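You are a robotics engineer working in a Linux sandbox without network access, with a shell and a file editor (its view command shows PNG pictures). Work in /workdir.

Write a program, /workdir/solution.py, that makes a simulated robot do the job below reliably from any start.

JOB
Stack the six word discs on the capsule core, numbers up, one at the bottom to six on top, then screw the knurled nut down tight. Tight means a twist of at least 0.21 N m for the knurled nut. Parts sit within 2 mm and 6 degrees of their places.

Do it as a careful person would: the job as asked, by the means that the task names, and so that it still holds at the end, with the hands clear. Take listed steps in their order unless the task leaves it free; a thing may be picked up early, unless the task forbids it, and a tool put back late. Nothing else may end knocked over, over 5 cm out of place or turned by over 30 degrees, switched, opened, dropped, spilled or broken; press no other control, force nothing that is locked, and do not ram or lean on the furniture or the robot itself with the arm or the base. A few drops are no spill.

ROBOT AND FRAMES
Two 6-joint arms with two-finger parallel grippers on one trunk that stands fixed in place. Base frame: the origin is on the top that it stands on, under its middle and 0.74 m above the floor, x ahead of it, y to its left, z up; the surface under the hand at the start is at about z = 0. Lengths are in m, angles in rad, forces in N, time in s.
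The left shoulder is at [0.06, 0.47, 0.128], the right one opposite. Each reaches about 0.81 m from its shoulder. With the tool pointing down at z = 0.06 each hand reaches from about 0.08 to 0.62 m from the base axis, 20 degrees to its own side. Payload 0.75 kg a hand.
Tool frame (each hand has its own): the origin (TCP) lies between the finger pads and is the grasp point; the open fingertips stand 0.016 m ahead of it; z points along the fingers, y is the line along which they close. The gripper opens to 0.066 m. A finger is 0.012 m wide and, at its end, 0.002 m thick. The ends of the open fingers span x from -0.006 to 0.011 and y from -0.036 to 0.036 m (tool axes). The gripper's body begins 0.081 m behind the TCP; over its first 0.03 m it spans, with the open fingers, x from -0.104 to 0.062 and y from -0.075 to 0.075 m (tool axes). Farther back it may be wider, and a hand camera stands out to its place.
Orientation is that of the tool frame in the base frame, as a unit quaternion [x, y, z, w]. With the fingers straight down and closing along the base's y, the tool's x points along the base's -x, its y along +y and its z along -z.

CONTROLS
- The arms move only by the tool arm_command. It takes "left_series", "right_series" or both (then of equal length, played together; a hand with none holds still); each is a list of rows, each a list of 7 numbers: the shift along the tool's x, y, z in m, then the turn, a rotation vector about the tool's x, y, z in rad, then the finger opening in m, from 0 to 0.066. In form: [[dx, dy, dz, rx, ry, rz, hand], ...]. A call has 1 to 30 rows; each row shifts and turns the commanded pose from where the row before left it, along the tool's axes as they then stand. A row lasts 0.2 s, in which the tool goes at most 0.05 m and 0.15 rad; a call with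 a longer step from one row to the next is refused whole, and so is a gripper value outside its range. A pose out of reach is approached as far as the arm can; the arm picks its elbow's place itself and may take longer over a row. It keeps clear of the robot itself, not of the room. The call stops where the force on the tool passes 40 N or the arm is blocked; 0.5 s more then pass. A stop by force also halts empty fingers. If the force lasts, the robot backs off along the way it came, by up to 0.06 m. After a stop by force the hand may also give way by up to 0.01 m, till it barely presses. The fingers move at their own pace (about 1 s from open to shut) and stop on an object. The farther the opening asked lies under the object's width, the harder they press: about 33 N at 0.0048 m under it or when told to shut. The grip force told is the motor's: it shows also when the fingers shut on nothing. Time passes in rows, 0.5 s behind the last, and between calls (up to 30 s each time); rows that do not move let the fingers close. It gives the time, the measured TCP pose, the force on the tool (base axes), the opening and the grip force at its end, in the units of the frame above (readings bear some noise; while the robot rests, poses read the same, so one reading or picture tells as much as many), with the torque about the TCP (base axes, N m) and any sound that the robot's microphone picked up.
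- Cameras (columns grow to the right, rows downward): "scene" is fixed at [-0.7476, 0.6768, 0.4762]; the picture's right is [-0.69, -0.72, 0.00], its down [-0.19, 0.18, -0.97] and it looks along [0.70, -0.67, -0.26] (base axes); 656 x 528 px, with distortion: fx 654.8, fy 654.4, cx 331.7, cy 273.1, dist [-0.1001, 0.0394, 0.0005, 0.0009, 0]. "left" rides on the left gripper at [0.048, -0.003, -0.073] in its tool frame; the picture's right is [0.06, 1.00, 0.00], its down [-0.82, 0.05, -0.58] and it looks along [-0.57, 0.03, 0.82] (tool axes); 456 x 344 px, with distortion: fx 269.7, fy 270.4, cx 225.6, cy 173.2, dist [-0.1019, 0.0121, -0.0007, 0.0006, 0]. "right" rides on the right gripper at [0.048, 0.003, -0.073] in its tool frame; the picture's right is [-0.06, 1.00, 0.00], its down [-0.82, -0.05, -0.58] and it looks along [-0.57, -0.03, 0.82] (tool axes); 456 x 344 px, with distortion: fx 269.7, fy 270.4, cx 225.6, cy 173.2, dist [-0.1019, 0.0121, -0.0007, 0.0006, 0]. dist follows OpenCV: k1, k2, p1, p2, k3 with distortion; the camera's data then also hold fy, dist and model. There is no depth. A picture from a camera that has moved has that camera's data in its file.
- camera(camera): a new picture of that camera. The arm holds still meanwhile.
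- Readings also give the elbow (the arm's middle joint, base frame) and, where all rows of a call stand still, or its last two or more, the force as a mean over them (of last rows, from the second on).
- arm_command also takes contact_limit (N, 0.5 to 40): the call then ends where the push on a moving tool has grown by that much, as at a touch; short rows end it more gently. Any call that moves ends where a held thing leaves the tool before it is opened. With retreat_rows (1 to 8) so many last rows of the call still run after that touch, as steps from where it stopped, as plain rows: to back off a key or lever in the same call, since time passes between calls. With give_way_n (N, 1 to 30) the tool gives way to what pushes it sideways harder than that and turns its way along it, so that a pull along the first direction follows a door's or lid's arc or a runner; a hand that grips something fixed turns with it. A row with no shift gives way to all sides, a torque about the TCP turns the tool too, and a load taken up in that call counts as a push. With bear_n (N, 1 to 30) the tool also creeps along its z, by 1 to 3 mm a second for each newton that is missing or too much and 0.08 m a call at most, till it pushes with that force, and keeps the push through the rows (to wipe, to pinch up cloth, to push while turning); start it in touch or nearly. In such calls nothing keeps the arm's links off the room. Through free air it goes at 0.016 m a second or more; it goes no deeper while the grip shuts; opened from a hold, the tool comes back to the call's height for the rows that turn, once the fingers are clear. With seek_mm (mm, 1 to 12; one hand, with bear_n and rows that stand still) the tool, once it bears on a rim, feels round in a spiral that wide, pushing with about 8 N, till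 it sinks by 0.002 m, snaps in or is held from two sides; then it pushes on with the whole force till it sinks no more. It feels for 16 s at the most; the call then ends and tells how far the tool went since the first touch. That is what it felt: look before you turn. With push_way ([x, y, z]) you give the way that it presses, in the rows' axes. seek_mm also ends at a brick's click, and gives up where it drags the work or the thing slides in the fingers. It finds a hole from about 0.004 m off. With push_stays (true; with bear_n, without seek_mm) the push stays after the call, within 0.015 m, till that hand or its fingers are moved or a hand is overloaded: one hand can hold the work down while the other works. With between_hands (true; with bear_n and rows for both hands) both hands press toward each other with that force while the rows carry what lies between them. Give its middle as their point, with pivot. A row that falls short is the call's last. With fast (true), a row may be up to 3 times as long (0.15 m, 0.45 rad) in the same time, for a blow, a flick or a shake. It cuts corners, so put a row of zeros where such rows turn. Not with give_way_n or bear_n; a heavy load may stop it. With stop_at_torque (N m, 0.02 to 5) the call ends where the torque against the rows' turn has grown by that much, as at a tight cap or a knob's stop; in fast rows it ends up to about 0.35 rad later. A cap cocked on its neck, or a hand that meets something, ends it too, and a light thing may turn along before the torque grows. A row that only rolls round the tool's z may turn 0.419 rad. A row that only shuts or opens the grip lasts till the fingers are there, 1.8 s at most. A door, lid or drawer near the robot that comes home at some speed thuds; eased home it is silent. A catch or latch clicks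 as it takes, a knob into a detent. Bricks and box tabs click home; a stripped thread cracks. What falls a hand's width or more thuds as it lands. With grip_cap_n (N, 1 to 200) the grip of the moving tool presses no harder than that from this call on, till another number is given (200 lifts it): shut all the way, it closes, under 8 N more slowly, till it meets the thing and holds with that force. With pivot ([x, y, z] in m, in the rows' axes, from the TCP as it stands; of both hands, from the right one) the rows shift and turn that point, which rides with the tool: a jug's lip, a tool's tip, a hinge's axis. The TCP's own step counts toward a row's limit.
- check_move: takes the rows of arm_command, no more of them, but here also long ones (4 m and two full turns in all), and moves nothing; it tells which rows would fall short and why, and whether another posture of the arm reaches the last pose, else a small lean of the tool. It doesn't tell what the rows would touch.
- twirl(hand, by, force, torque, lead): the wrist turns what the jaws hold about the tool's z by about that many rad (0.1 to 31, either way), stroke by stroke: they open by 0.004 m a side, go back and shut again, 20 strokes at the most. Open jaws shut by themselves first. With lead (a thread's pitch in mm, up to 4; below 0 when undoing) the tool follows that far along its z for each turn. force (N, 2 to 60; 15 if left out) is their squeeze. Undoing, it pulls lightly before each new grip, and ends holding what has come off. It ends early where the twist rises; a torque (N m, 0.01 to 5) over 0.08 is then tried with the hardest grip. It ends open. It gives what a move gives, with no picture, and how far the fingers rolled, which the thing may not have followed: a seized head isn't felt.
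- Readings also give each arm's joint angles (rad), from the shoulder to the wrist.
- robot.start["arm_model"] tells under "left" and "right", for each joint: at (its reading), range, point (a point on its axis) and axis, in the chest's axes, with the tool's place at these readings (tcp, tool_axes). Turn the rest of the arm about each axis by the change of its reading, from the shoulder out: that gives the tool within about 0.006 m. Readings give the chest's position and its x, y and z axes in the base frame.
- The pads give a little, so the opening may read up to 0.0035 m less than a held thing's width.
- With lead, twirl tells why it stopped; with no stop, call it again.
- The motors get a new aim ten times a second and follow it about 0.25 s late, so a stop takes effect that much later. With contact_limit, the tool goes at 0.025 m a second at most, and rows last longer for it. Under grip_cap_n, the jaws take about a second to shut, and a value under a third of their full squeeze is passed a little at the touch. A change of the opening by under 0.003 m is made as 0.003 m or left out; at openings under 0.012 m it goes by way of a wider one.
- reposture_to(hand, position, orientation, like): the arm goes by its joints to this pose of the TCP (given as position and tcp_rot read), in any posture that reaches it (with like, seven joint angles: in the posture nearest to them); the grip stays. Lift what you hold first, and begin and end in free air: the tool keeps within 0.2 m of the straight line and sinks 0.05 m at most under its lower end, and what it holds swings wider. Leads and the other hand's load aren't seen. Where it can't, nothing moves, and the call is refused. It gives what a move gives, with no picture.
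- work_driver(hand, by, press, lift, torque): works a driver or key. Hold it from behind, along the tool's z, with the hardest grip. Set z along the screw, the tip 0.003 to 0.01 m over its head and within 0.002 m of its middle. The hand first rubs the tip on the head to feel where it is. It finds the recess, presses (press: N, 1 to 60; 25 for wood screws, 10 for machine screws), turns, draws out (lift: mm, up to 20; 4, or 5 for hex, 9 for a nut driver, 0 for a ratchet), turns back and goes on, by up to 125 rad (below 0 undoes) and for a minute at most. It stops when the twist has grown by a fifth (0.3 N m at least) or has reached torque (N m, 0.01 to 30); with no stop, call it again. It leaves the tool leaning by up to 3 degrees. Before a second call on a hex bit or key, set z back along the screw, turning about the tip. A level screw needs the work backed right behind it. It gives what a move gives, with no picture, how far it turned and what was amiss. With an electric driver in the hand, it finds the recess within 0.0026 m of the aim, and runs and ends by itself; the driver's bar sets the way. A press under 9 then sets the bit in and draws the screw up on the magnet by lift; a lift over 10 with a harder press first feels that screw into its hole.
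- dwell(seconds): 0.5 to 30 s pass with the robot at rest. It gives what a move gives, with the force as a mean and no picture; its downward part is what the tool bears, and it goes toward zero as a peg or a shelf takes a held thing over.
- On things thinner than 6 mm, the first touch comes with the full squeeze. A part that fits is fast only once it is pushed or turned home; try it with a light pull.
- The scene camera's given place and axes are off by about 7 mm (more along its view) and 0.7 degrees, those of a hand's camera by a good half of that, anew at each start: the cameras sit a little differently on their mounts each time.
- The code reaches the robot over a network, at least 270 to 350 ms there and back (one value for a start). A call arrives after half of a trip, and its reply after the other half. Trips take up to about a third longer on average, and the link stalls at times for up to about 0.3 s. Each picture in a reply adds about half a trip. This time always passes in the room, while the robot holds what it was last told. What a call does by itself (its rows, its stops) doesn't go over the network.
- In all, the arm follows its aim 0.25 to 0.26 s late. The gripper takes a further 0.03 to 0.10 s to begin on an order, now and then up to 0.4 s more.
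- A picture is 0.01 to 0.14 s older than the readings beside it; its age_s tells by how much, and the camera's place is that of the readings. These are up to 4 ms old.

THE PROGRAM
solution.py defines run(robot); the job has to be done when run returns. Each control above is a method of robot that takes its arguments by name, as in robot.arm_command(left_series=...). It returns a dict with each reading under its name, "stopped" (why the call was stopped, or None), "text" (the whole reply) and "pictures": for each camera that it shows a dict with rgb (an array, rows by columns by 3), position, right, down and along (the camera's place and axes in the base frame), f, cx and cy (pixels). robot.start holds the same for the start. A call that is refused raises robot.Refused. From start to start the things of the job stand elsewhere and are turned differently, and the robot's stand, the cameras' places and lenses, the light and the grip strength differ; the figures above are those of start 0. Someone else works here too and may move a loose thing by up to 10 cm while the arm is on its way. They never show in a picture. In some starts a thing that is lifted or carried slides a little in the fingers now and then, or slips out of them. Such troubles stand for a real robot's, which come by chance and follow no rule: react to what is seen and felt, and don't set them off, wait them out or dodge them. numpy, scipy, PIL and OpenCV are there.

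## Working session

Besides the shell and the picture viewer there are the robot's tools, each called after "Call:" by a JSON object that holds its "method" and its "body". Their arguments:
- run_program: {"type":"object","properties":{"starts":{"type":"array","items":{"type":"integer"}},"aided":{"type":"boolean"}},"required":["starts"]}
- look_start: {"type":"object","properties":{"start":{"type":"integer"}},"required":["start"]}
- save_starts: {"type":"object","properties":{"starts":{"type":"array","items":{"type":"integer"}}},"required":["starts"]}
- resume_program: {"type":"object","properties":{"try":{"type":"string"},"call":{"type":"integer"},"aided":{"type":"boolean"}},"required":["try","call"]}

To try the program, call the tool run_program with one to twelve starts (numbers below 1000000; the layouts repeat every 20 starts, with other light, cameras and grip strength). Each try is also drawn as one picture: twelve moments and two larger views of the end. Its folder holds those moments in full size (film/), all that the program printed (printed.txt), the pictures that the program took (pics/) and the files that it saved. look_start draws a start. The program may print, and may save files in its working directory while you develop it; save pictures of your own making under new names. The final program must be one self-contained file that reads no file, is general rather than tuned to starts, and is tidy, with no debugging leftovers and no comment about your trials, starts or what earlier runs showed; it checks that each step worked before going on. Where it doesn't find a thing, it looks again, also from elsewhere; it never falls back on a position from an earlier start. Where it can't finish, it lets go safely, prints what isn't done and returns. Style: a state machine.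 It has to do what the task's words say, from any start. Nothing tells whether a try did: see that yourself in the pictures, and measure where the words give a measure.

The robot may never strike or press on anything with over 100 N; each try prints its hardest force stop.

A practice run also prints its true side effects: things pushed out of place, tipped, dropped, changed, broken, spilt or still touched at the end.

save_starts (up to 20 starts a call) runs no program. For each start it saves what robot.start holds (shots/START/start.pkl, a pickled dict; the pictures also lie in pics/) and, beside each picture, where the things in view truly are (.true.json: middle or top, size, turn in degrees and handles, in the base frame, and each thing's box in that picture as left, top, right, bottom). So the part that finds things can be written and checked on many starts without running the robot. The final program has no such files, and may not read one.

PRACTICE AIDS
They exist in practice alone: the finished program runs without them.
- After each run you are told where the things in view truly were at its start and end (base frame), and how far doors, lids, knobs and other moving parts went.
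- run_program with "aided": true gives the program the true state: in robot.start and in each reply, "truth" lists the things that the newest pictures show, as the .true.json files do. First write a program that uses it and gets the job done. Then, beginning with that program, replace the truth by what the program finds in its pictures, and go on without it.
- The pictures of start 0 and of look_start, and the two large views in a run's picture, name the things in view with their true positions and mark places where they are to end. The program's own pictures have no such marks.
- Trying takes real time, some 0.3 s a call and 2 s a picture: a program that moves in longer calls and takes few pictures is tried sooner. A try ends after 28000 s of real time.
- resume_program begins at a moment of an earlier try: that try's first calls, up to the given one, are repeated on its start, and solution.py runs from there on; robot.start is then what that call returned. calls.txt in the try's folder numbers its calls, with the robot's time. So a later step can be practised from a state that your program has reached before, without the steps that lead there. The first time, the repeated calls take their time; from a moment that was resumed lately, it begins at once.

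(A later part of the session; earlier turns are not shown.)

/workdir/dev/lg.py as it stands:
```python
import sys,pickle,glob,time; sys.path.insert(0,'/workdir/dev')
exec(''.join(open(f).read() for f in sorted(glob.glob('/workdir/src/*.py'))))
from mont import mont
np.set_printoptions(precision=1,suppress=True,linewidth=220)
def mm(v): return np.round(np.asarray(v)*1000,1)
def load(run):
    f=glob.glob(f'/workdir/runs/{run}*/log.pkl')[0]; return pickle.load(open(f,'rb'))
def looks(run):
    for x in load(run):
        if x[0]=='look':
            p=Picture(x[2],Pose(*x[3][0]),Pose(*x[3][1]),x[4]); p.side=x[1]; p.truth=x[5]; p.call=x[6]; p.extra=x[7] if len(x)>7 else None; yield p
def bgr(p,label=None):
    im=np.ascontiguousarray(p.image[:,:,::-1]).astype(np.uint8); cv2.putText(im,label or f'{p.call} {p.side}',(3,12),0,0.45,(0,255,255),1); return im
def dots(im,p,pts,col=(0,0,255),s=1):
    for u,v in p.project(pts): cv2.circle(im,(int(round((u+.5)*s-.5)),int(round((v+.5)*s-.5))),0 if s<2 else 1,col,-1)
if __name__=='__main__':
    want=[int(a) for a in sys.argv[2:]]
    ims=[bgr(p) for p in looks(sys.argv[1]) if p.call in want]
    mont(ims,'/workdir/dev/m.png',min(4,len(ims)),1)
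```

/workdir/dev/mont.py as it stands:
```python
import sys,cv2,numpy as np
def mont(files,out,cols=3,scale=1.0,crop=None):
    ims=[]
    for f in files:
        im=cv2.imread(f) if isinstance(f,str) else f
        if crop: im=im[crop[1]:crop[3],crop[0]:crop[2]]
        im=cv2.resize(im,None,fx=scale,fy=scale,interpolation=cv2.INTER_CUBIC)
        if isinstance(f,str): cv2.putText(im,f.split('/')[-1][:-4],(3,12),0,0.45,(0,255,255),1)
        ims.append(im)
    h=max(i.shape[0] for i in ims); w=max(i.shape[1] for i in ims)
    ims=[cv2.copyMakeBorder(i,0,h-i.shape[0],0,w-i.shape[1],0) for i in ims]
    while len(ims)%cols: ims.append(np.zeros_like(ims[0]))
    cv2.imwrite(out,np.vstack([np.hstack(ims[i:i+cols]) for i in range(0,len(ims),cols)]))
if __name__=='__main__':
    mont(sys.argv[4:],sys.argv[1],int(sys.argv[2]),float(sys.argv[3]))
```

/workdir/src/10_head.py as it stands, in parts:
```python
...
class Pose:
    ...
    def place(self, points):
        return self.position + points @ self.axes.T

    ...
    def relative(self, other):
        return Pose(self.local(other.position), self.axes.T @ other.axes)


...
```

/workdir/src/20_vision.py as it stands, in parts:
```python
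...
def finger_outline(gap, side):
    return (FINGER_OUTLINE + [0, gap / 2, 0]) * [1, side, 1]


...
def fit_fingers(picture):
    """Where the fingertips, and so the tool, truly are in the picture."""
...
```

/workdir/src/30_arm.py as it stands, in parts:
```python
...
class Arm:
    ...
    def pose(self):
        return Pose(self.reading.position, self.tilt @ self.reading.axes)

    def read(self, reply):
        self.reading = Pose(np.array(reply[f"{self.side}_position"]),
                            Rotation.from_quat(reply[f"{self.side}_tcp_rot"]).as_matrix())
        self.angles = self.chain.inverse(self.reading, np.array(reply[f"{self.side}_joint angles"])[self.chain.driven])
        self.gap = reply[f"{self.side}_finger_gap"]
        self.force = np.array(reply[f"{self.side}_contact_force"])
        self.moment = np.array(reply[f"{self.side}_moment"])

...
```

```bash
cd /workdir; cut -c1-200 runs/017_start21/printed.txt | sed -n '12,400p'
```

```text
   [11] tool s0.87 v1.00 [1.7 0.5 4.9] axis [0.4 0. ]
gap 0.027 27.0
   [13] shut s0.91 v0.67 [1.9 0.1 2.6] axis [0.5 0.2]
   [14] r -> [288.7 -49.2  96. ] err [-3.2  0.9 -0.6] [ 0.1  0.2 -0.2] F [-3.1 -7.1 -1.9] gap 27.0
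   [15] held s0.94 v0.69 [ 1.4 -0.2  4.2] axis [0.5 0.2]
   [15] holder s0.93 v0.54 [287.3 -51.    1.8] axis [-0.2 -0.8]
   [16] r -> [286.8 -50.8  79. ] err [ 1.3 -0.9 -0.5] [ 0.2 -0.1 -0.7] F [0.3 1.8 2.5] gap 27.0
   [17] held s0.95 v0.71 [ 1.5 -0.5  3.9] axis [0.5 0.2]
   [17] holder s0.91 v0.56 [287.1 -51.8   1.6] axis [ 0.  -0.1]
     e [ 1.6 -1.2 11. ] [0.3 1.8 2.5] 17
     e [ 1.8 -1.2  9.4] [ 0.  -0.8  2. ] 18
     e [-0.4  0.5  7.6] [0.3 0.2 1.8] 19
     e [-0.3  0.7  6. ] [1.  0.8 1.9] 20
     e [-0.7 -0.3  2.3] [0.5 0.9 2.5] 21
     e [-0.5  0.3  1.5] [ 1.  -0.3  2.3] 22
     e [ 0.   0.2 -0.5] [1.3 0.7 1.5] 23
     e [ 0.4  0.2 -1. ] [-0.5  0.   4.6] 24
     e [ 0.6  0.5 -1.2] [-0.5 -0.3  8.2] 25
disc [285 -49  38] y-105 t0 | nut [285 -50  54] y96 t0 | core [285 -50  28] y-90 t0
[27] seek     [287.4 -49.5  64.7] q7 -0.473 lead -0.000 F [-2.9  0.7  9.2] M [-19.  21.  -4.] gap 26.7 26.9 None t 283.1 []
[0.0005, 0.0005, -0.0013] [ 0.9  1.  -2.8]
disc [285 -49  38] y-103 t1 | nut [286 -49  54] y100 t1 | core [285 -50  28] y-88 t1
[29] turn     [289.5 -49.9  64.7] q7 0.375 lead 0.025 F [-2.1  2.6 10.7] M [-26.  17.   4.] gap 26.7 16.0 None t 285.7 []
   turned 0.8
[30]   open   [298.  -54.8  61. ] q7 0.385 lead 0.015 F [1.4 2.  2.6] M [-15.  12.   1.] gap 65.6 0.1 None t 287.3 []
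[31]   back   [298.7 -54.9  60. ] q7 -2.685 lead -0.000 F [-1.2 -0.9  1.2] M [13.  2. -3.] gap 65.6 0.0 None t 289.9 []
   [32] nut s0.98 v1.00 [287.9 -50.3  63.3] axis [0. 0.]
   [32] in tool s0.98 v1.00 [-6.3 -9.9 -3.3] axis [ 0.2 -0. ]
disc [285 -49  38] y-105 t0 | nut [285 -50  54] y55 t0 | core [285 -50  28] y-90 t0
   [32] holder s0.88 v0.82 [287.5 -49.9   1.4] axis [ 0.  -0.2]
   [32] in holder s0.98 v1.00 [ 0.4 -0.3 61.9] axis [0. 0.]
[40]   settle [286.7 -49.8  63.2] q7 -2.676 lead 0.016 F [-2.  -3.1 -1.4] M [ 17. -13.   0.] gap 65.6 0.0 None t 299.4 []
[41]   shut   [286.9 -50.3  63.9] q7 -2.673 lead 0.013 F [-2.2 -3.9 -0.5] M [23.  1.  0.] gap 26.5 12.8 None t 302.3 []
[42] turn     [287.8 -49.9  63.6] q7 0.394 lead 0.019 F [-3.3 -6.1  6.7] M [-11.  -1.   5.] gap 26.5 13.1 None t 306.3 []
   turned 3.9
[43]   open   [287.8 -49.9  63.7] q7 0.396 lead 0.017 F [-1.3 -1.2 -0.4] M [ 13. -10.   0.] gap 65.6 0.1 None t 308.6 []
[44]   back   [287.8 -48.7  60.6] q7 -2.692 lead 0.008 F [2.5 3.7 1.6] M [-19.   4.   3.] gap 65.6 0.1 None t 311.1 []
   [45] nut s0.90 v1.00 [287.1 -50.9  63. ] axis [0. 0.]
   [45] in tool s0.90 v1.00 [-1.9  1.4 -2.4] axis [-0.  0.]
disc [284 -50  38] y-105 t0 | nut [285 -50  53] y-121 t0 | core [285 -50  28] y-90 t0
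   [45] holder s0.79 v0.78 [287.4 -50.7   1.4] axis [ 0.  -0.3]
   [45] in holder s0.90 v1.00 [-0.3 -0.2 61.6] axis [0. 0.]
[52]   settle [286.4 -50.6  60.1] q7 -2.700 lead 0.014 F [3.1 4.7 1.9] M [-22.  10.   0.] gap 65.6 0.2 None t 319.6 []
[53]   shut   [286.3 -51.6  58.2] q7 -2.701 lead 0.015 F [ 2.3  4.4 -0.1] M [-11.  19.   0.] gap 27.0 12.8 None t 322.3 []
[54] turn     [286.1 -51.6  58. ] q7 0.392 lead 0.023 F [3.8 7.4 1.5] M [-15.  15.   3.] gap 26.7 15.3 None t 326.6 []
   turned 7.0
[55]   open   [286.1 -51.8  58. ] q7 0.398 lead 0.017 F [ 3.6  5.2 -0.1] M [-3. 12. -1.] gap 65.6 0.1 None t 328.3 []
[56]   back   [286.5 -52.7  58.4] q7 -2.687 lead 0.004 F [ 1.2  1.  -2.1] M [15.  5. -3.] gap 65.6 0.0 None t 331.0 []
   [57] nut s0.92 v1.00 [287.5 -51.1  62.5] axis [0. 0.]
   [57] in tool s0.92 v1.00 [ 1.7 -0.7 -4.1] axis [-0.5  0.4]
disc [285 -50  38] y-106 t0 | nut [285 -50  53] y60 t0 | core [285 -50  28] y-92 t0
   [57] holder s0.76 v0.78 [287.6 -50.8   1.6] axis [ 0.  -0.3]
   [57] in holder s0.92 v1.00 [-0.1 -0.3 61. ] axis [0. 0.]
[59]   settle [286.9 -51.8  61.3] q7 -2.692 lead 0.010 F [-1.8 -3.2 -2.4] M [22. -8. -8.] gap 65.6 0.0 None t 333.9 []
[60]   shut   [287.3 -51.   62.5] q7 -2.696 lead 0.014 F [-0.1  0.5  0.9] M [-9.  3. -3.] gap 26.9 12.9 None t 336.6 []
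[61] turn     [286.2 -51.2  63.9] q7 0.397 lead 0.017 F [-3.8 -5.9  0.1] M [15. -8.  4.] gap 26.7 15.6 None t 341.8 []
   turned 10.1
[62]   open   [286.5 -50.8  64.3] q7 0.402 lead 0.012 F [-3.2 -3.6 -1.3] M [13.  2.  1.] gap 65.6 0.1 None t 343.4 []
[63]   back   [286.7 -49.9  63.8] q7 -2.697 lead 0.009 F [-0.9 -0.6 -1.5] M [ 17. -13.   0.] gap 65.6 0.1 None t 346.0 []
   [64] nut s0.93 v1.00 [287.7 -50.5  62.1] axis [0. 0.]
   [64] in tool s0.93 v1.00 [0.4 1.1 1.7] axis [-0.5  0.3]
disc [285 -50  38] y-105 t0 | nut [285 -50  52] y-117 t0 | core [285 -50  28] y-90 t0
   [64] holder s0.75 v0.78 [287.7 -50.3   1.3] axis [ 0.  -0.4]
   [64] in holder s0.93 v1.00 [ 0.  -0.3 60.8] axis [0. 0.]
[67]   settle [287.1 -52.2  58.8] q7 -2.704 lead 0.012 F [1.5 4.  3.1] M [-17.   9.  -3.] gap 65.6 0.1 None t 350.1 []
[68]   shut   [286.8 -51.9  57.3] q7 -2.705 lead 0.013 F [-0.4  0.2 -0.3] M [ 2. -6.  2.] gap 27.4 13.0 None t 352.9 []
[69] turn     [286.1 -51.4  56.8] q7 0.391 lead 0.023 F [-0.5 -0.1  0.7] M [ 7. -7.  6.] gap 27.2 13.2 None t 358.0 []
   turned 13.2
[70]   open   [286.2 -51.5  56.8] q7 0.393 lead 0.021 F [0.2 0.4 0.2] M [ 6. -8.  5.] gap 66.0 0.1 None t 359.5 []
[71]   back   [286.9 -53.2  55.9] q7 -2.688 lead 0.008 F [1.5 4.6 0.2] M [-11.  13.   1.] gap 66.0 0.0 None t 361.9 []
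   [72] nut s0.90 v1.00 [287.3 -51.2  60.6] axis [0. 0.]
   [72] in tool s0.90 v1.00 [ 1.4 -1.3 -4.7] axis [-0.5  0.3]
disc [285 -50  38] y-106 t0 | nut [285 -50  51] y66 t0 | core [285 -50  28] y-92 t0
   [72] holder s0.77 v0.80 [287.5 -50.6   1.4] axis [-0.  -0.4]
   [72] in holder s0.90 v1.00 [-0.2 -0.6 59.2] axis [0. 0.]
[77]   settle [286.2 -51.3  59.3] q7 -2.691 lead 0.016 F [2.3 4.3 1. ] M [-16.   9.  -5.] gap 66.0 0.0 None t 368.1 []
[78]   shut   [286.4 -51.6  59.1] q7 -2.689 lead 0.014 F [0.8 1.2 0.2] M [ 6. -4.  1.] gap 27.4 13.2 None t 370.9 []
[79] turn     [286.8 -51.1  58.4] q7 0.391 lead 0.024 F [2.3 5.5 1.2] M [-4.  4.  4.] gap 27.4 13.0 None t 375.1 []
   turned 16.3
[80]   open   [286.8 -51.1  58.4] q7 0.391 lead 0.023 F [-1.1 -1.1 -0.4] M [ 12. -11.   3.] gap 66.0 0.0 None t 377.1 []
[81]   back   [286.5 -51.9  58.5] q7 -2.688 lead 0.011 F [ 1.5  2.8 -0.3] M [ 5.  5. -2.] gap 66.0 0.1 None t 379.7 []
   [82] nut s0.92 v1.00 [287.3 -51.3  60.2] axis [0. 0.]
   [82] in tool s0.92 v1.00 [ 1.  -0.  -1.7] axis [-0.3  0.2]
disc [285 -50  38] y-107 t0 | nut [285 -50  51] y-110 t0 | core [285 -50  28] y-92 t0
   [82] holder s0.76 v0.79 [287.4 -50.7   1.4] axis [-0.  -0.4]
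   [82] in holder s0.92 v1.00 [-0.1 -0.6 58.8] axis [0. 0.]
[84]   settle [286.1 -52.4  59.6] q7 -2.692 lead 0.015 F [-1.8 -3.  -2.3] M [24. -6. -4.] gap 66.0 0.0 None t 382.6 []
[85]   shut   [286.6 -51.8  61. ] q7 -2.691 lead 0.014 F [-0.2 -1.7  1. ] M [15. -2. -1.] gap 27.4 12.9 None t 385.5 []
[86] turn     [286.4 -51.5  60.9] q7 0.392 lead 0.022 F [ 0.4  0.4 -0.1] M [ 24. -18.   9.] gap 27.4 12.7 None t 390.2 []
   turned 19.4
[87]   open   [286.1 -51.8  61.1] q7 0.399 lead 0.016 F [ 1.4  0.2 -1.5] M [ 13. -11.   3.] gap 66.0 0.1 None t 391.8 []
[88]   back   [285.8 -51.9  61.2] q7 -2.689 lead 0.005 F [-0.8 -1.9 -1. ] M [ 8.  5. -5.] gap 66.0 0.1 None t 394.3 []
   [89] nut s0.91 v1.00 [287.7 -51.   60.3] axis [0. 0.]
   [89] in tool s0.91 v1.00 [2.  0.4 0.9] axis [-0.6  0.3]
disc [285 -50  38] y-105 t0 | nut [285 -50  50] y74 t0 | core [285 -50  28] y-91 t0
   [89] holder s0.78 v0.78 [287.4 -50.7   1.4] axis [-0.1 -0.4]
   [89] in holder s0.91 v1.00 [ 0.3 -0.3 58.9] axis [0. 0.]
[89]   settle [285.8 -51.9  61.2] q7 -2.689 lead 0.005 F [-0.8 -1.9 -1. ] M [ 8.  5. -5.] gap 66.0 0.1 None t 394.3 []
[90]   shut   [286.1 -51.8  61.5] q7 -2.697 lead 0.012 F [-0.1 -1.7 -0.2] M [ 3.  8. -2.] gap 27.4 12.8 None t 397.7 []
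[91] turn     [286.4 -51.1  61.7] q7 0.391 lead 0.021 F [ 0.8  0.5 -0.1] M [ 22. -17.   3.] gap 27.2 16.0 None t 402.5 []
   turned 22.4
[92]   open   [286.1 -51.8  61.8] q7 0.396 lead 0.017 F [-2.5 -2.8 -2.5] M [ 14. -12.   5.] gap 66.0 0.0 None t 404.0 []
[93]   back   [286.3 -51.7  62. ] q7 -2.691 lead 0.007 F [ 0.8  3.5 -0.1] M [-2. 10. -4.] gap 66.0 0.0 None t 406.6 []
   [94] nut s0.92 v1.00 [287.2 -51.   58.6] axis [0. 0.]
   [94] in tool s0.92 v1.00 [ 1.1 -0.   3.4] axis [-0.4  0.3]
disc [285 -50  38] y-106 t0 | nut [285 -50  50] y-101 t0 | core [285 -50  28] y-91 t0
   [94] holder s0.80 v0.79 [287.4 -50.6   1.4] axis [-0.1 -0.4]
   [94] in holder s0.92 v1.00 [-0.3 -0.5 57.2] axis [0. 0.]
[95]   settle [286.7 -51.2  61.9] q7 -2.694 lead 0.010 F [1.  1.6 0.4] M [-17.  13.  -5.] gap 66.0 0.0 None t 408.6 []
[96]   shut   [286.8 -51.2  61.9] q7 -2.694 lead 0.011 F [-1.7 -1.4 -0.3] M [ 13. -11.   3.] gap 27.0 16.0 None t 411.2 []
[97] turn     [286.6 -51.4  61.4] q7 0.384 lead 0.026 F [-2.4 -4.6  0.6] M [ 19. -18.   7.] gap 26.9 15.9 None t 415.6 []
   turned 25.5
[98]   open   [286.6 -51.4  61.5] q7 0.393 lead 0.017 F [-1.6 -2.7 -2.2] M [ 15. -12.   4.] gap 66.0 0.1 None t 417.3 []
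[99]   back   [287.  -51.5  61.5] q7 -2.691 lead 0.008 F [ 0.2 -0.2  0.5] M [ 5. -3. -2.] gap 66.0 0.0 None t 420.0 []
   [100] nut s0.92 v1.00 [286.9 -51.3  56.9] axis [0. 0.]
   [100] in tool s0.92 v1.00 [ 0.1 -0.2  4.6] axis [-0.3  0.3]
disc [285 -50  38] y-106 t0 | nut [285 -50  49] y83 t0 | core [285 -50  28] y-92 t0
   [100] holder s0.75 v0.79 [287.6 -50.7   1.4] axis [-0.1 -0.4]
   [100] in holder s0.92 v1.00 [-0.6 -0.6 55.5] axis [0. 0.]
[100]   settle [287.  -51.5  61.5] q7 -2.691 lead 0.008 F [ 0.2 -0.2  0.5] M [ 5. -3. -2.] gap 66.0 0.0 None t 420.0 []
[101]   shut   [286.9 -51.5  61.5] q7 -2.699 lead 0.016 F [-1.3 -1.7 -0.9] M [ 14. -11.   2.] gap 26.9 13.1 None t 423.7 []
[102] turn     [286.5 -51.   61.2] q7 0.394 lead 0.022 F [2.4 4.9 2.6] M [-16.  15.   7.] gap 26.9 13.0 None t 428.4 []
   turned 28.6
[103]   open   [286.4 -51.1  61.2] q7 0.404 lead 0.012 F [-0.1 -0.2  0.3] M [ 9. -6. -3.] gap 65.8 0.0 None t 430.1 []
[104]   back   [286.4 -51.3  61.2] q7 -2.696 lead 0.007 F [0.7 2.3 0.6] M [-14.  10.   0.] gap 65.8 0.1 None t 432.7 []
   [105] nut s0.91 v1.00 [287.3 -50.9  58. ] axis [0. 0.]
   [105] in tool s0.91 v1.00 [1.  0.2 3.2] axis [-0.3  0.2]
disc [285 -50  38] y-106 t0 | nut [285 -50  48] y-94 t0 | core [285 -50  28] y-92 t0
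   [105] holder s0.78 v0.78 [287.3 -50.6   1.6] axis [-0.1 -0.5]
   [105] in holder s0.91 v1.00 [-0.  -0.3 56.4] axis [0. 0.]
[105]   settle [286.4 -51.3  61.2] q7 -2.696 lead 0.007 F [0.7 2.3 0.6] M [-14.  10.   0.] gap 65.8 0.1 None t 432.7 []
[106]   shut   [286.5 -51.4  61.2] q7 -2.700 lead 0.011 F [-1.9 -2.4  0.1] M [16. -6.  2.] gap 26.9 12.8 None t 436.4 []
[107] turn     [286.6 -51.1  60.8] q7 0.391 lead 0.021 F [ 0.2 -0.3  0.6] M [ 19. -15.   6.] gap 26.9 16.1 None t 441.1 []
   turned 31.7
[108]   open   [286.5 -51.2  60.8] q7 0.396 lead 0.015 F [0.4 1.4 0.5] M [ 19. -14.   2.] gap 65.8 0.1 None t 442.6 []
[109]   back   [286.6 -51.7  61.1] q7 -2.690 lead 0.006 F [ 0.4 -0.5  0.1] M [-5.  5.  1.] gap 65.8 0.0 None t 445.1 []
   [110] nut s0.92 v1.00 [287.7 -50.9  58.1] axis [0. 0.]
   [110] in tool s0.92 v1.00 [ 1.3 -0.   3. ] axis [-0.3  0.2]
disc [285 -50  38] y-106 t0 | nut [285 -50  48] y89 t0 | core [285 -50  28] y-92 t0
   [110] holder s0.76 v0.79 [287.4 -50.7   1.6] axis [-0.1 -0.5]
   [110] in holder s0.92 v1.00 [ 0.3 -0.2 56.5] axis [0. 0.]
[110]   settle [286.6 -51.7  61.1] q7 -2.690 lead 0.006 F [ 0.4 -0.5  0.1] M [-5.  5.  1.] gap 65.8 0.0 None t 445.1 []
[111]   shut   [286.6 -51.5  61.2] q7 -2.696 lead 0.012 F [-0.3 -3.6  0.9] M [ 19. -11.   3.] gap 27.0 12.6 None t 448.7 []
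[112] turn     [286.6 -51.1  60.8] q7 0.390 lead 0.022 F [ 1.1  1.4 -0.2] M [ 2. -5.  6.] gap 27.0 13.1 None t 453.4 []
   turned 34.8
[113]   open   [286.5 -51.2  60.7] q7 0.399 lead 0.013 F [1.3 2.5 0. ] M [  6. -10.   6.] gap 66.0 0.1 None t 455.2 []
[114]   back   [286.4 -52.5  61. ] q7 -2.691 lead 0.004 F [-0.4 -0.5 -0.2] M [3. 6. 0.] gap 66.0 0.0 None t 457.8 []
   [115] nut s0.90 v1.00 [286.8 -51.5  55.3] axis [0. 0.]
   [115] in tool s0.90 v1.00 [ 0.9 -0.6  5.7] axis [-0.4  0.3]
disc [285 -50  38] y-106 t0 | nut [285 -50  47] y-88 t0 | core [285 -50  28] y-92 t0
   [115] holder s0.80 v0.80 [287.4 -50.9   1.6] axis [-0.2 -0.5]
   [115] in holder s0.90 v1.00 [-0.7 -0.7 53.7] axis [0. 0.]
[115]   settle [286.4 -52.5  61. ] q7 -2.691 lead 0.004 F [-0.4 -0.5 -0.2] M [3. 6. 0.] gap 66.0 0.0 None t 457.8 []
[116]   shut   [286.3 -52.1  61.1] q7 -2.694 lead 0.007 F [1.5 3.3 3. ] M [-22.  15.  -2.] gap 27.2 13.4 None t 461.6 []
   [117] arm_command: stopped in row 7 (right hand): the torque grew by the amount asked; the commanded pose is now the measured one {'time': 464.8, 'stopped in row 7 (right hand)': 'the torque grew b
[117] turn     [286.6 -51.2  60.8] q7 -1.018 lead 0.000 F [-1.2 -1.2 -0.5] M [ 8. -4. -6.] gap 27.4 13.2 stopped in row 7 (right hand): the torque grew by the amount asked; the commanded pose is now t
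   turned 36.5
[118]   open   [286.6 -51.2  60.8] q7 -1.022 lead 0.004 F [-1.1 -3.4 -1.4] M [17. -8.  1.] gap 66.0 0.1 None t 466.3 []
[119]   back   [286.8 -50.8  60.8] q7 -2.692 lead -0.004 F [1.1 1.8 1.5] M [-12.  14.  -6.] gap 66.0 0.0 None t 468.1 []
   [120] nut s0.90 v1.00 [287.7 -51.   57. ] axis [0. 0.]
   [120] in tool s0.90 v1.00 [0.6 0.7 3.8] axis [-0.  0.]
disc [285 -50  38] y-103 t0 | nut [285 -50  47] y176 t0 | core [285 -50  28] y-88 t0
   [120] holder s0.73 v0.78 [287.4 -50.7   1.5] axis [-0.2 -0.5]
   [120] in holder s0.90 v1.00 [ 0.3 -0.4 55.4] axis [0. 0.]
[120]   settle [286.8 -50.8  60.8] q7 -2.692 lead -0.004 F [1.1 1.8 1.5] M [-12.  14.  -6.] gap 66.0 0.0 None t 468.1 []
[121] hard     [287.1 -51.   60.8] q7 -2.699 lead 0.003 F [-2.  -3.8  1.4] M [ 9. -4.  0.] gap 26.5 26.9 None t 470.6 []
[122] tight    [287.  -51.   60.8] q7 -2.692 lead 0.012 F [0.5 1.5 1.5] M [0. 1. 4.] gap 26.5 26.9 None t 472.1 []
[123] tight    [287.  -51.   60.8] q7 -2.680 lead 0.014 F [-0.1 -1.   0.1] M [ 4. -4.  3.] gap 26.5 27.0 None t 473.6 []
[124] tight    [286.9 -51.   60.8] q7 -2.665 lead 0.014 F [0.8 1.1 0.4] M [ 5. -3.  1.] gap 26.5 26.7 None t 475.1 []
[125] tight    [286.9 -51.   60.8] q7 -2.651 lead 0.016 F [-0.7 -2.4  0. ] M [17. -6.  3.] gap 26.5 27.2 None t 476.6 []
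disc [285 -50  38] y-106 t0 | nut [285 -50  47] y173 t0 | core [285 -50  28] y-91 t0
[127] tight    [287.  -51.1  60.8] q7 -2.639 lead 0.019 F [-0.9 -2.2  0.1] M [ 12. -11.   1.] gap 26.5 27.2 None t 478.7 []
[128] tight    [287.1 -51.1  60.8] q7 -2.626 lead 0.020 F [ 1.9  1.3 -0.7] M [3. 0. 8.] gap 26.5 27.2 None t 480.2 []
[129] tight    [287.1 -51.1  60.8] q7 -2.618 lead 0.027 F [1.5 2.4 0. ] M [ 5.  0. 18.] gap 26.5 27.5 None t 481.7 []
[130] tight    [287.1 -51.2  60.8] q7 -2.604 lead 0.029 F [1.8 2.2 1. ] M [ 5.  2. 19.] gap 26.5 26.6 None t 483.2 []
disc [285 -50  38] y-108 t0 | nut [285 -50  47] y170 t0 | core [285 -50  28] y-92 t0
[132] tight    [287.  -51.1  60.8] q7 -2.590 lead 0.030 F [-0.1 -3.3 -1.5] M [20. -6. 15.] gap 26.5 26.4 None t 485.3 []
[133] tight    [287.1 -51.2  60.8] q7 -2.578 lead 0.032 F [-1.8 -2.3 -3.1] M [ 30. -12.  23.] gap 26.5 27.0 None t 486.8 []
[134] tight    [287.  -51.2  60.8] q7 -2.568 lead 0.037 F [-0.5 -2.3 -2.7] M [29. -8. 20.] gap 26.5 27.0 None t 488.3 []
[135] tight    [287.  -51.2  60.8] q7 -2.548 lead 0.032 F [-1.6 -2.9 -3.2] M [33. -6. 24.] gap 26.5 27.0 None t 489.8 []
disc [285 -50  39] y-108 t0 | nut [285 -50  47] y167 t0 | core [285 -50  28] y-93 t0
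[137] tight    [287.  -51.1  60.9] q7 -2.534 lead 0.034 F [-2.1 -3.7 -1.5] M [27. -5. 20.] gap 26.5 27.0 None t 491.8 []
[138] tight    [287.  -51.1  60.8] q7 -2.522 lead 0.036 F [1.9 3.  2.4] M [-14.  27.  22.] gap 26.5 26.7 None t 493.3 []
[139] tight    [287.  -51.1  60.8] q7 -2.506 lead 0.035 F [-0.7 -4.3  0. ] M [29. -8. 22.] gap 26.5 27.3 None t 494.8 []
[140] tight    [287.  -51.1  60.8] q7 -2.496 lead 0.040 F [-1.1 -3.9  0.7] M [ 32. -10.  24.] gap 26.5 27.0 None t 496.3 []
disc [285 -50  38] y-108 t1 | nut [285 -50  47] y164 t1 | core [285 -50  28] y-93 t1
[142] tight    [287.2 -51.1  60.8] q7 -2.441 lead 0.035 F [2.7 1.9 2.9] M [-15.  24.  25.] gap 26.5 27.1 None t 498.3 []
[143] tight    [287.2 -51.1  60.8] q7 -2.400 lead 0.044 F [-1.3 -4.6 -0.2] M [30. -7. 31.] gap 26.5 27.4 None t 499.8 []
[144] tight    [287.5 -51.   60.7] q7 -2.351 lead 0.045 F [ 1.2 -1.2 -0.2] M [20. -6. 28.] gap 26.5 26.6 None t 501.3 []
[145] tight    [287.6 -51.1  60.7] q7 -2.299 lead 0.044 F [ 0.7  0.  -0.4] M [16.  2. 30.] gap 26.9 27.3 None t 502.7 []
disc [285 -50  38] y-108 t0 | nut [285 -50  47] y158 t0 | core [285 -50  28] y-93 t0
[147] tight    [287.8 -50.9  60.9] q7 -2.250 lead 0.044 F [-1.3 -3.5  0.8] M [21.  5. 29.] gap 26.9 27.2 None t 504.9 []
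[148] tight    [288.3 -51.   60.9] q7 -2.202 lead 0.046 F [ 0.6 -0.3  0.3] M [14.  7. 31.] gap 26.9 26.9 None t 506.4 []
[149] tight    [289.3 -51.2  60.8] q7 -2.133 lead 0.027 F [ 1.9  1.5 -0.3] M [-2.  5. 17.] gap 26.9 27.1 None t 508.0 []
[150] tight    [290.  -51.6  60.9] q7 -2.084 lead 0.028 F [4.5 4.7 2.8] M [-16.  12.  16.] gap 26.5 26.9 None t 509.5 []
disc [285 -50  38] y-108 t1 | nut [285 -50  47] y157 t1 | core [285 -50  28] y-92 t1
[152] open     [287.2 -52.8  57.5] q7 -2.067 lead 0.012 F [2.6 5.2 0.4] M [-22.   3.   5.] gap 65.6 0.1 None t 511.5 []
disc [285 -50  38] y-108 t0 | nut [285 -50  47] y157 t0 | core [285 -50  28] y-92 t0
```

```bash
cd /workdir && cat > dev/c1.py <<'E'
import sys
exec(open('/workdir/dev/lg.py').read().split("if __name__")[0])
for run in sys.argv[1:]:
  for p in looks(run):
    if p.gap>0.04:
        f=fit_fingers(p); print(run,p.call,p.side,'gap %.1f'%(p.gap*1000),'s %.2f'%f.support,mm(f.pose.relative(p.camera).position))
E
python dev/c1.py 009 017 | head -60; python - <<'E'
import pickle,glob,numpy as np,json
for s in range(20):
    T={}
    for f in glob.glob(f'/workdir/shots/{s}/pics/*.true.json'):
        d=json.load(open(f))
        for t in (d if isinstance(d,list) else d.get('things',[])):
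            T[(t['name'],tuple(t['centre']))]=t
    T=list(T.values())
    L=[t for t in T if t['name']=='capsule leaflet'][0]; c=np.array(L['centre'][:2]); y=np.radians(L['yaw']); u=np.array([np.cos(y),np.sin(y)]); n=np.array([-u[1],u[0]])
    if n[0]<0: n=-n
    def d(p):
        r=np.array(p[:2])-c; return (-(r@n)-L['size'][1]/2, abs(r@u)-L['size'][0]/2)
    g=lambda name:[t['centre'] for t in T if t['name']==name]
    print(s,np.round(c,2),L['yaw'],'foot x %.2f'%(c[0]-L['size'][1]/2),'core %.3f'%d(g('capsule core')[0])[0],'nut',np.round(d(g('knurled nut')[0]),3) if g('knurled nut') else None,'disc',np.round(min(d(p) for p in g('word disc')),3))
E
```

```text
009 0 left gap 66.0 s 0.67 [ 48.8  -3.  -69.5]
009 0 right gap 66.0 s 1.00 [ 44.3   3.2 -70.4]
009 2 left gap 66.0 s 0.67 [ 48.8  -3.  -69.5]
009 4 right gap 66.0 s 1.00 [ 44.3   3.2 -70.4]
009 6 left gap 66.0 s 0.67 [ 48.8  -3.  -69.5]
009 8 left gap 47.9 s 0.50 [ 50.2  -2.3 -75.1]
009 14 left gap 47.9 s 0.50 [ 50.8  -1.9 -76.4]
009 34 left gap 47.8 s 0.75 [ 48.5  -3.2 -71.1]
009 36 left gap 47.8 s 0.77 [ 48.5  -3.2 -71.1]
009 38 left gap 47.8 s 0.65 [ 48.7  -3.  -69.6]
009 55 left gap 48.3 s 0.75 [ 48.5  -3.2 -71.1]
009 57 left gap 48.3 s 0.50 [ 50.1  -2.4 -74.9]
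009 62 left gap 48.3 s 0.47 [ 49.6  -2.7 -73.7]
009 80 left gap 47.8 s 0.77 [ 48.4  -3.2 -70.9]
009 82 left gap 47.8 s 0.70 [ 49.1  -3.3 -70.5]
009 84 left gap 47.8 s 0.67 [ 48.7  -3.1 -69.7]
009 109 left gap 47.9 s 0.74 [ 48.5  -3.2 -71. ]
009 111 left gap 47.9 s 0.65 [ 48.6  -3.1 -71.5]
009 115 left gap 47.9 s 0.40 [ 50.2  -2.3 -75.1]
009 133 left gap 48.3 s 0.77 [ 48.6  -3.2 -71.2]
009 135 left gap 48.3 s 0.67 [ 48.8  -3.1 -70. ]
009 140 left gap 48.3 s 0.67 [ 48.9  -3.1 -70.1]
009 163 left gap 48.3 s 0.80 [ 48.6  -3.2 -70.9]
017 1 left gap 48.3 s 0.80 [ 48.7  -3.1 -70.8]
017 2 right gap 66.0 s 1.00 [ 44.3   3.  -70.5]
017 3 right gap 66.0 s 1.00 [ 44.3   3.  -70.5]
017 5 right gap 66.0 s 1.00 [ 44.3   3.  -70.5]
017 7 right gap 47.9 s 1.00 [ 44.1   3.  -70.4]
017 9 right gap 47.9 s 1.00 [ 44.1   3.  -70.4]
017 11 right gap 47.9 s 1.00 [ 44.1   3.  -70.4]
017 32 right gap 65.6 s 1.00 [ 44.2   3.  -70.4]
017 45 right gap 65.6 s 1.00 [ 44.3   3.  -70.5]
017 57 right gap 65.6 s 1.00 [ 44.3   3.  -70.5]
017 64 right gap 65.6 s 1.00 [ 44.2   3.  -70.3]
017 72 right gap 66.0 s 1.00 [ 44.3   3.  -70.5]
017 82 right gap 66.0 s 1.00 [ 44.3   3.  -70.5]
017 89 right gap 66.0 s 1.00 [ 44.3   3.1 -70.5]
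017 94 right gap 66.0 s 1.00 [ 44.3   3.1 -70.5]
017 100 right gap 66.0 s 1.00 [ 44.3   3.1 -70.6]
017 105 right gap 65.8 s 1.00 [ 44.3   3.  -70.5]
017 110 right gap 65.8 s 1.00 [ 44.3   3.1 -70.5]
017 115 right gap 66.0 s 1.00 [ 44.3   3.1 -70.5]
017 120 right gap 66.0 s 1.00 [ 44.3   3.1 -70.5]
017 153 right gap 65.6 s 1.00 [ 44.3   3.  -70.5]
0 [ 0.38 -0.2 ] -85.0 foot x 0.28 core 0.094 nut [ 0.235 -0.193] disc [0.06  0.151]
1 [ 0.52 -0.16] -82.0 foot x 0.42 core 0.120 nut [ 0.149 -0.161] disc [0.077 0.199]
2 [0.38 0.05] -94.0 foot x 0.28 core 0.091 nut [ 0.129 -0.071] disc [ 0.117 -0.148]Traceback (most recent call last):
  File "<stdin>", line 14, in <module>
IndexError: list index out of range
```

```bash
cd /workdir && cat > dev/c2.py <<'E'
import sys
exec(open('/workdir/dev/lg.py').read().split("if __name__")[0])
ims=[]
for p in looks('009'):
    if p.call in(2,4,34):
        f=fit_fingers(p); im=cv2.resize(bgr(p),None,fx=3,fy=3,interpolation=cv2.INTER_CUBIC); im=np.clip(im*1.5,0,255).astype(np.uint8)
        for side in(1,-1):
            c=finger_outline(p.gap,side)
            for k in range(3):
                sh=np.linspace(0,1,10)[:,None]; dots(im,p,f.pose.place(c[k]*(1-sh)+c[k+1]*sh),(0,0,255),3)
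        ims.append(im[240:600])
cv2.imwrite('/workdir/dev/m.png',np.vstack(ims))
E
python dev/c2.py; cat dev/t3.py; cat dev/base.py | head -50
```

```text
import sys; sys.path.insert(0,'dev')
from t1 import *
ims=[]
for run in ['003_start1','005_start0','005_start2','005_start3','005_start5']:
  L=pickle.load(open(f'runs/{run}/log.pkl','rb'))
  for i,(t,r) in enumerate(L):
    if run[2]=='3':
        if i not in(7,9):continue
        r['last']=L[i-1][1]
    elif t!='nut' or (run[-1]=='2' and i==33):continue
    h='right';p=mk(r['pictures'][h],r['last'],h);p=Picture(r['pictures'][h],p.tool.carry(fit_fingers(p).pose.relative(p.camera)),p.tool,p.gap)
    n=np.array([x['centre'] for x in r['truth'] if 'nut' in x['name']][0]);c=p.project(n);w=int(.024/p.pixel_size(n))
    DEBUG.clear();find_parts(p,p.fingers)
    D=[d for d in DEBUG if flat_distance(d[2].pose.position,n)<.03]
    print(run,i,[(d[0],d[1],round(d[2].support,2),d[3]*100,round(d[4],3)) for d in D])
    if D:c=p.project(D[0][2].pose.position-[0,0,.005])
    k=270/(2*w);M=np.array([[k,0,135-k*c[0]],[0,k,135-k*c[1]]]);im=cv2.warpAffine(p.image[:,:,::-1],M,(270,270),flags=cv2.INTER_CUBIC)
    lo,hi=np.percentile(im,[.5,99.5]);im=np.clip((im-lo)/(hi-lo)*255,0,255).astype('uint8').copy()
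    for d in D[:1]:
        for q in p.project(d[2].pose.place(prism(.014,-.014,0,24))): cv2.circle(im,tuple(np.round(M@[*q,1]).astype(int)),1,(0,0,255),-1)
    ims.append(im)
mont(ims,'dev/m.png',5)
import numpy as np, cv2, pickle, time
from scipy.spatial.transform import Rotation as Rot
np.set_printoptions(precision=4, suppress=True, linewidth=200)
def pose(r,h): return np.array(r[h+'_position']), Rot.from_quat(r[h+'_tcp_rot']).as_matrix()
DOWN=np.diag([-1.,1,-1])
def orient(yaw,tilt=0.0):
    return Rot.from_euler('z',yaw).as_matrix()@Rot.from_euler('y',-tilt).as_matrix()@DOWN
def rows_between(p0,R0,p1,R1,gap,step=0.03,turn=0.12):
    rv=Rot.from_matrix(R0.T@R1).as_rotvec()
    n=max(1,int(np.ceil(max(np.linalg.norm(p1-p0)/step,np.linalg.norm(rv)/turn))))
    rows=[];R=R0
    for i in range(n):
        rows.append([*(R.T@(p1-p0)/n),*(rv/n),gap]); R=R@Rot.from_rotvec(rv/n).as_matrix()
    return [[float(v) for v in r] for r in rows]
LOG=[]
def log(tag,r):
    LOG.append((tag,r)); 
def dump():
    pickle.dump(LOG,open('log.pkl','wb'))
class Rig:
    def __init__(s,robot):
        s.robot=robot; r=robot.start; s.r=r
        s.T={}
        for t in r.get('truth',[]): s.T.setdefault(t['name'],[]).append(t)
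        s.cmd={h:pose(r,h) for h in ('left','right')}
        s.gap={'left':0.066,'right':0.066}
        log('start',r)
    def go(s,h,p,R=None,gap=None,step=0.03,turn=0.12,quiet=False,hold=0,**k):
        p=np.array(p,float)
        if R is None: R=s.cmd[h][1]
        if gap is not None: s.gap[h]=gap
        rows=rows_between(*s.cmd[h],p,R,s.gap[h],step,turn)+[[0,0,0,0,0,0,s.gap[h]]]*hold
        for i in range(0,len(rows),30):
            r=s.robot.arm_command(**{h+'_series':rows[i:i+30]},**k)
        s.cmd[h]=(p,R); s.r=r
        q,S=pose(r,h)
        if not quiet: print('GO',h,p,'err',np.round((q-p)*1000,1),np.round(np.degrees(Rot.from_matrix(S@R.T).as_rotvec()),1),r['stopped'],'F',r[h+'_contact_force'],'gap',r[h+'_finger_gap'],r[h+'_grasp_force'])
        r['cmd']=(p,R); log('go',r)
        return r
    def cam(s,h,tag='cam'):
        r=s.robot.camera(camera=h); r['last']=s.r; log(tag,r); return r
```

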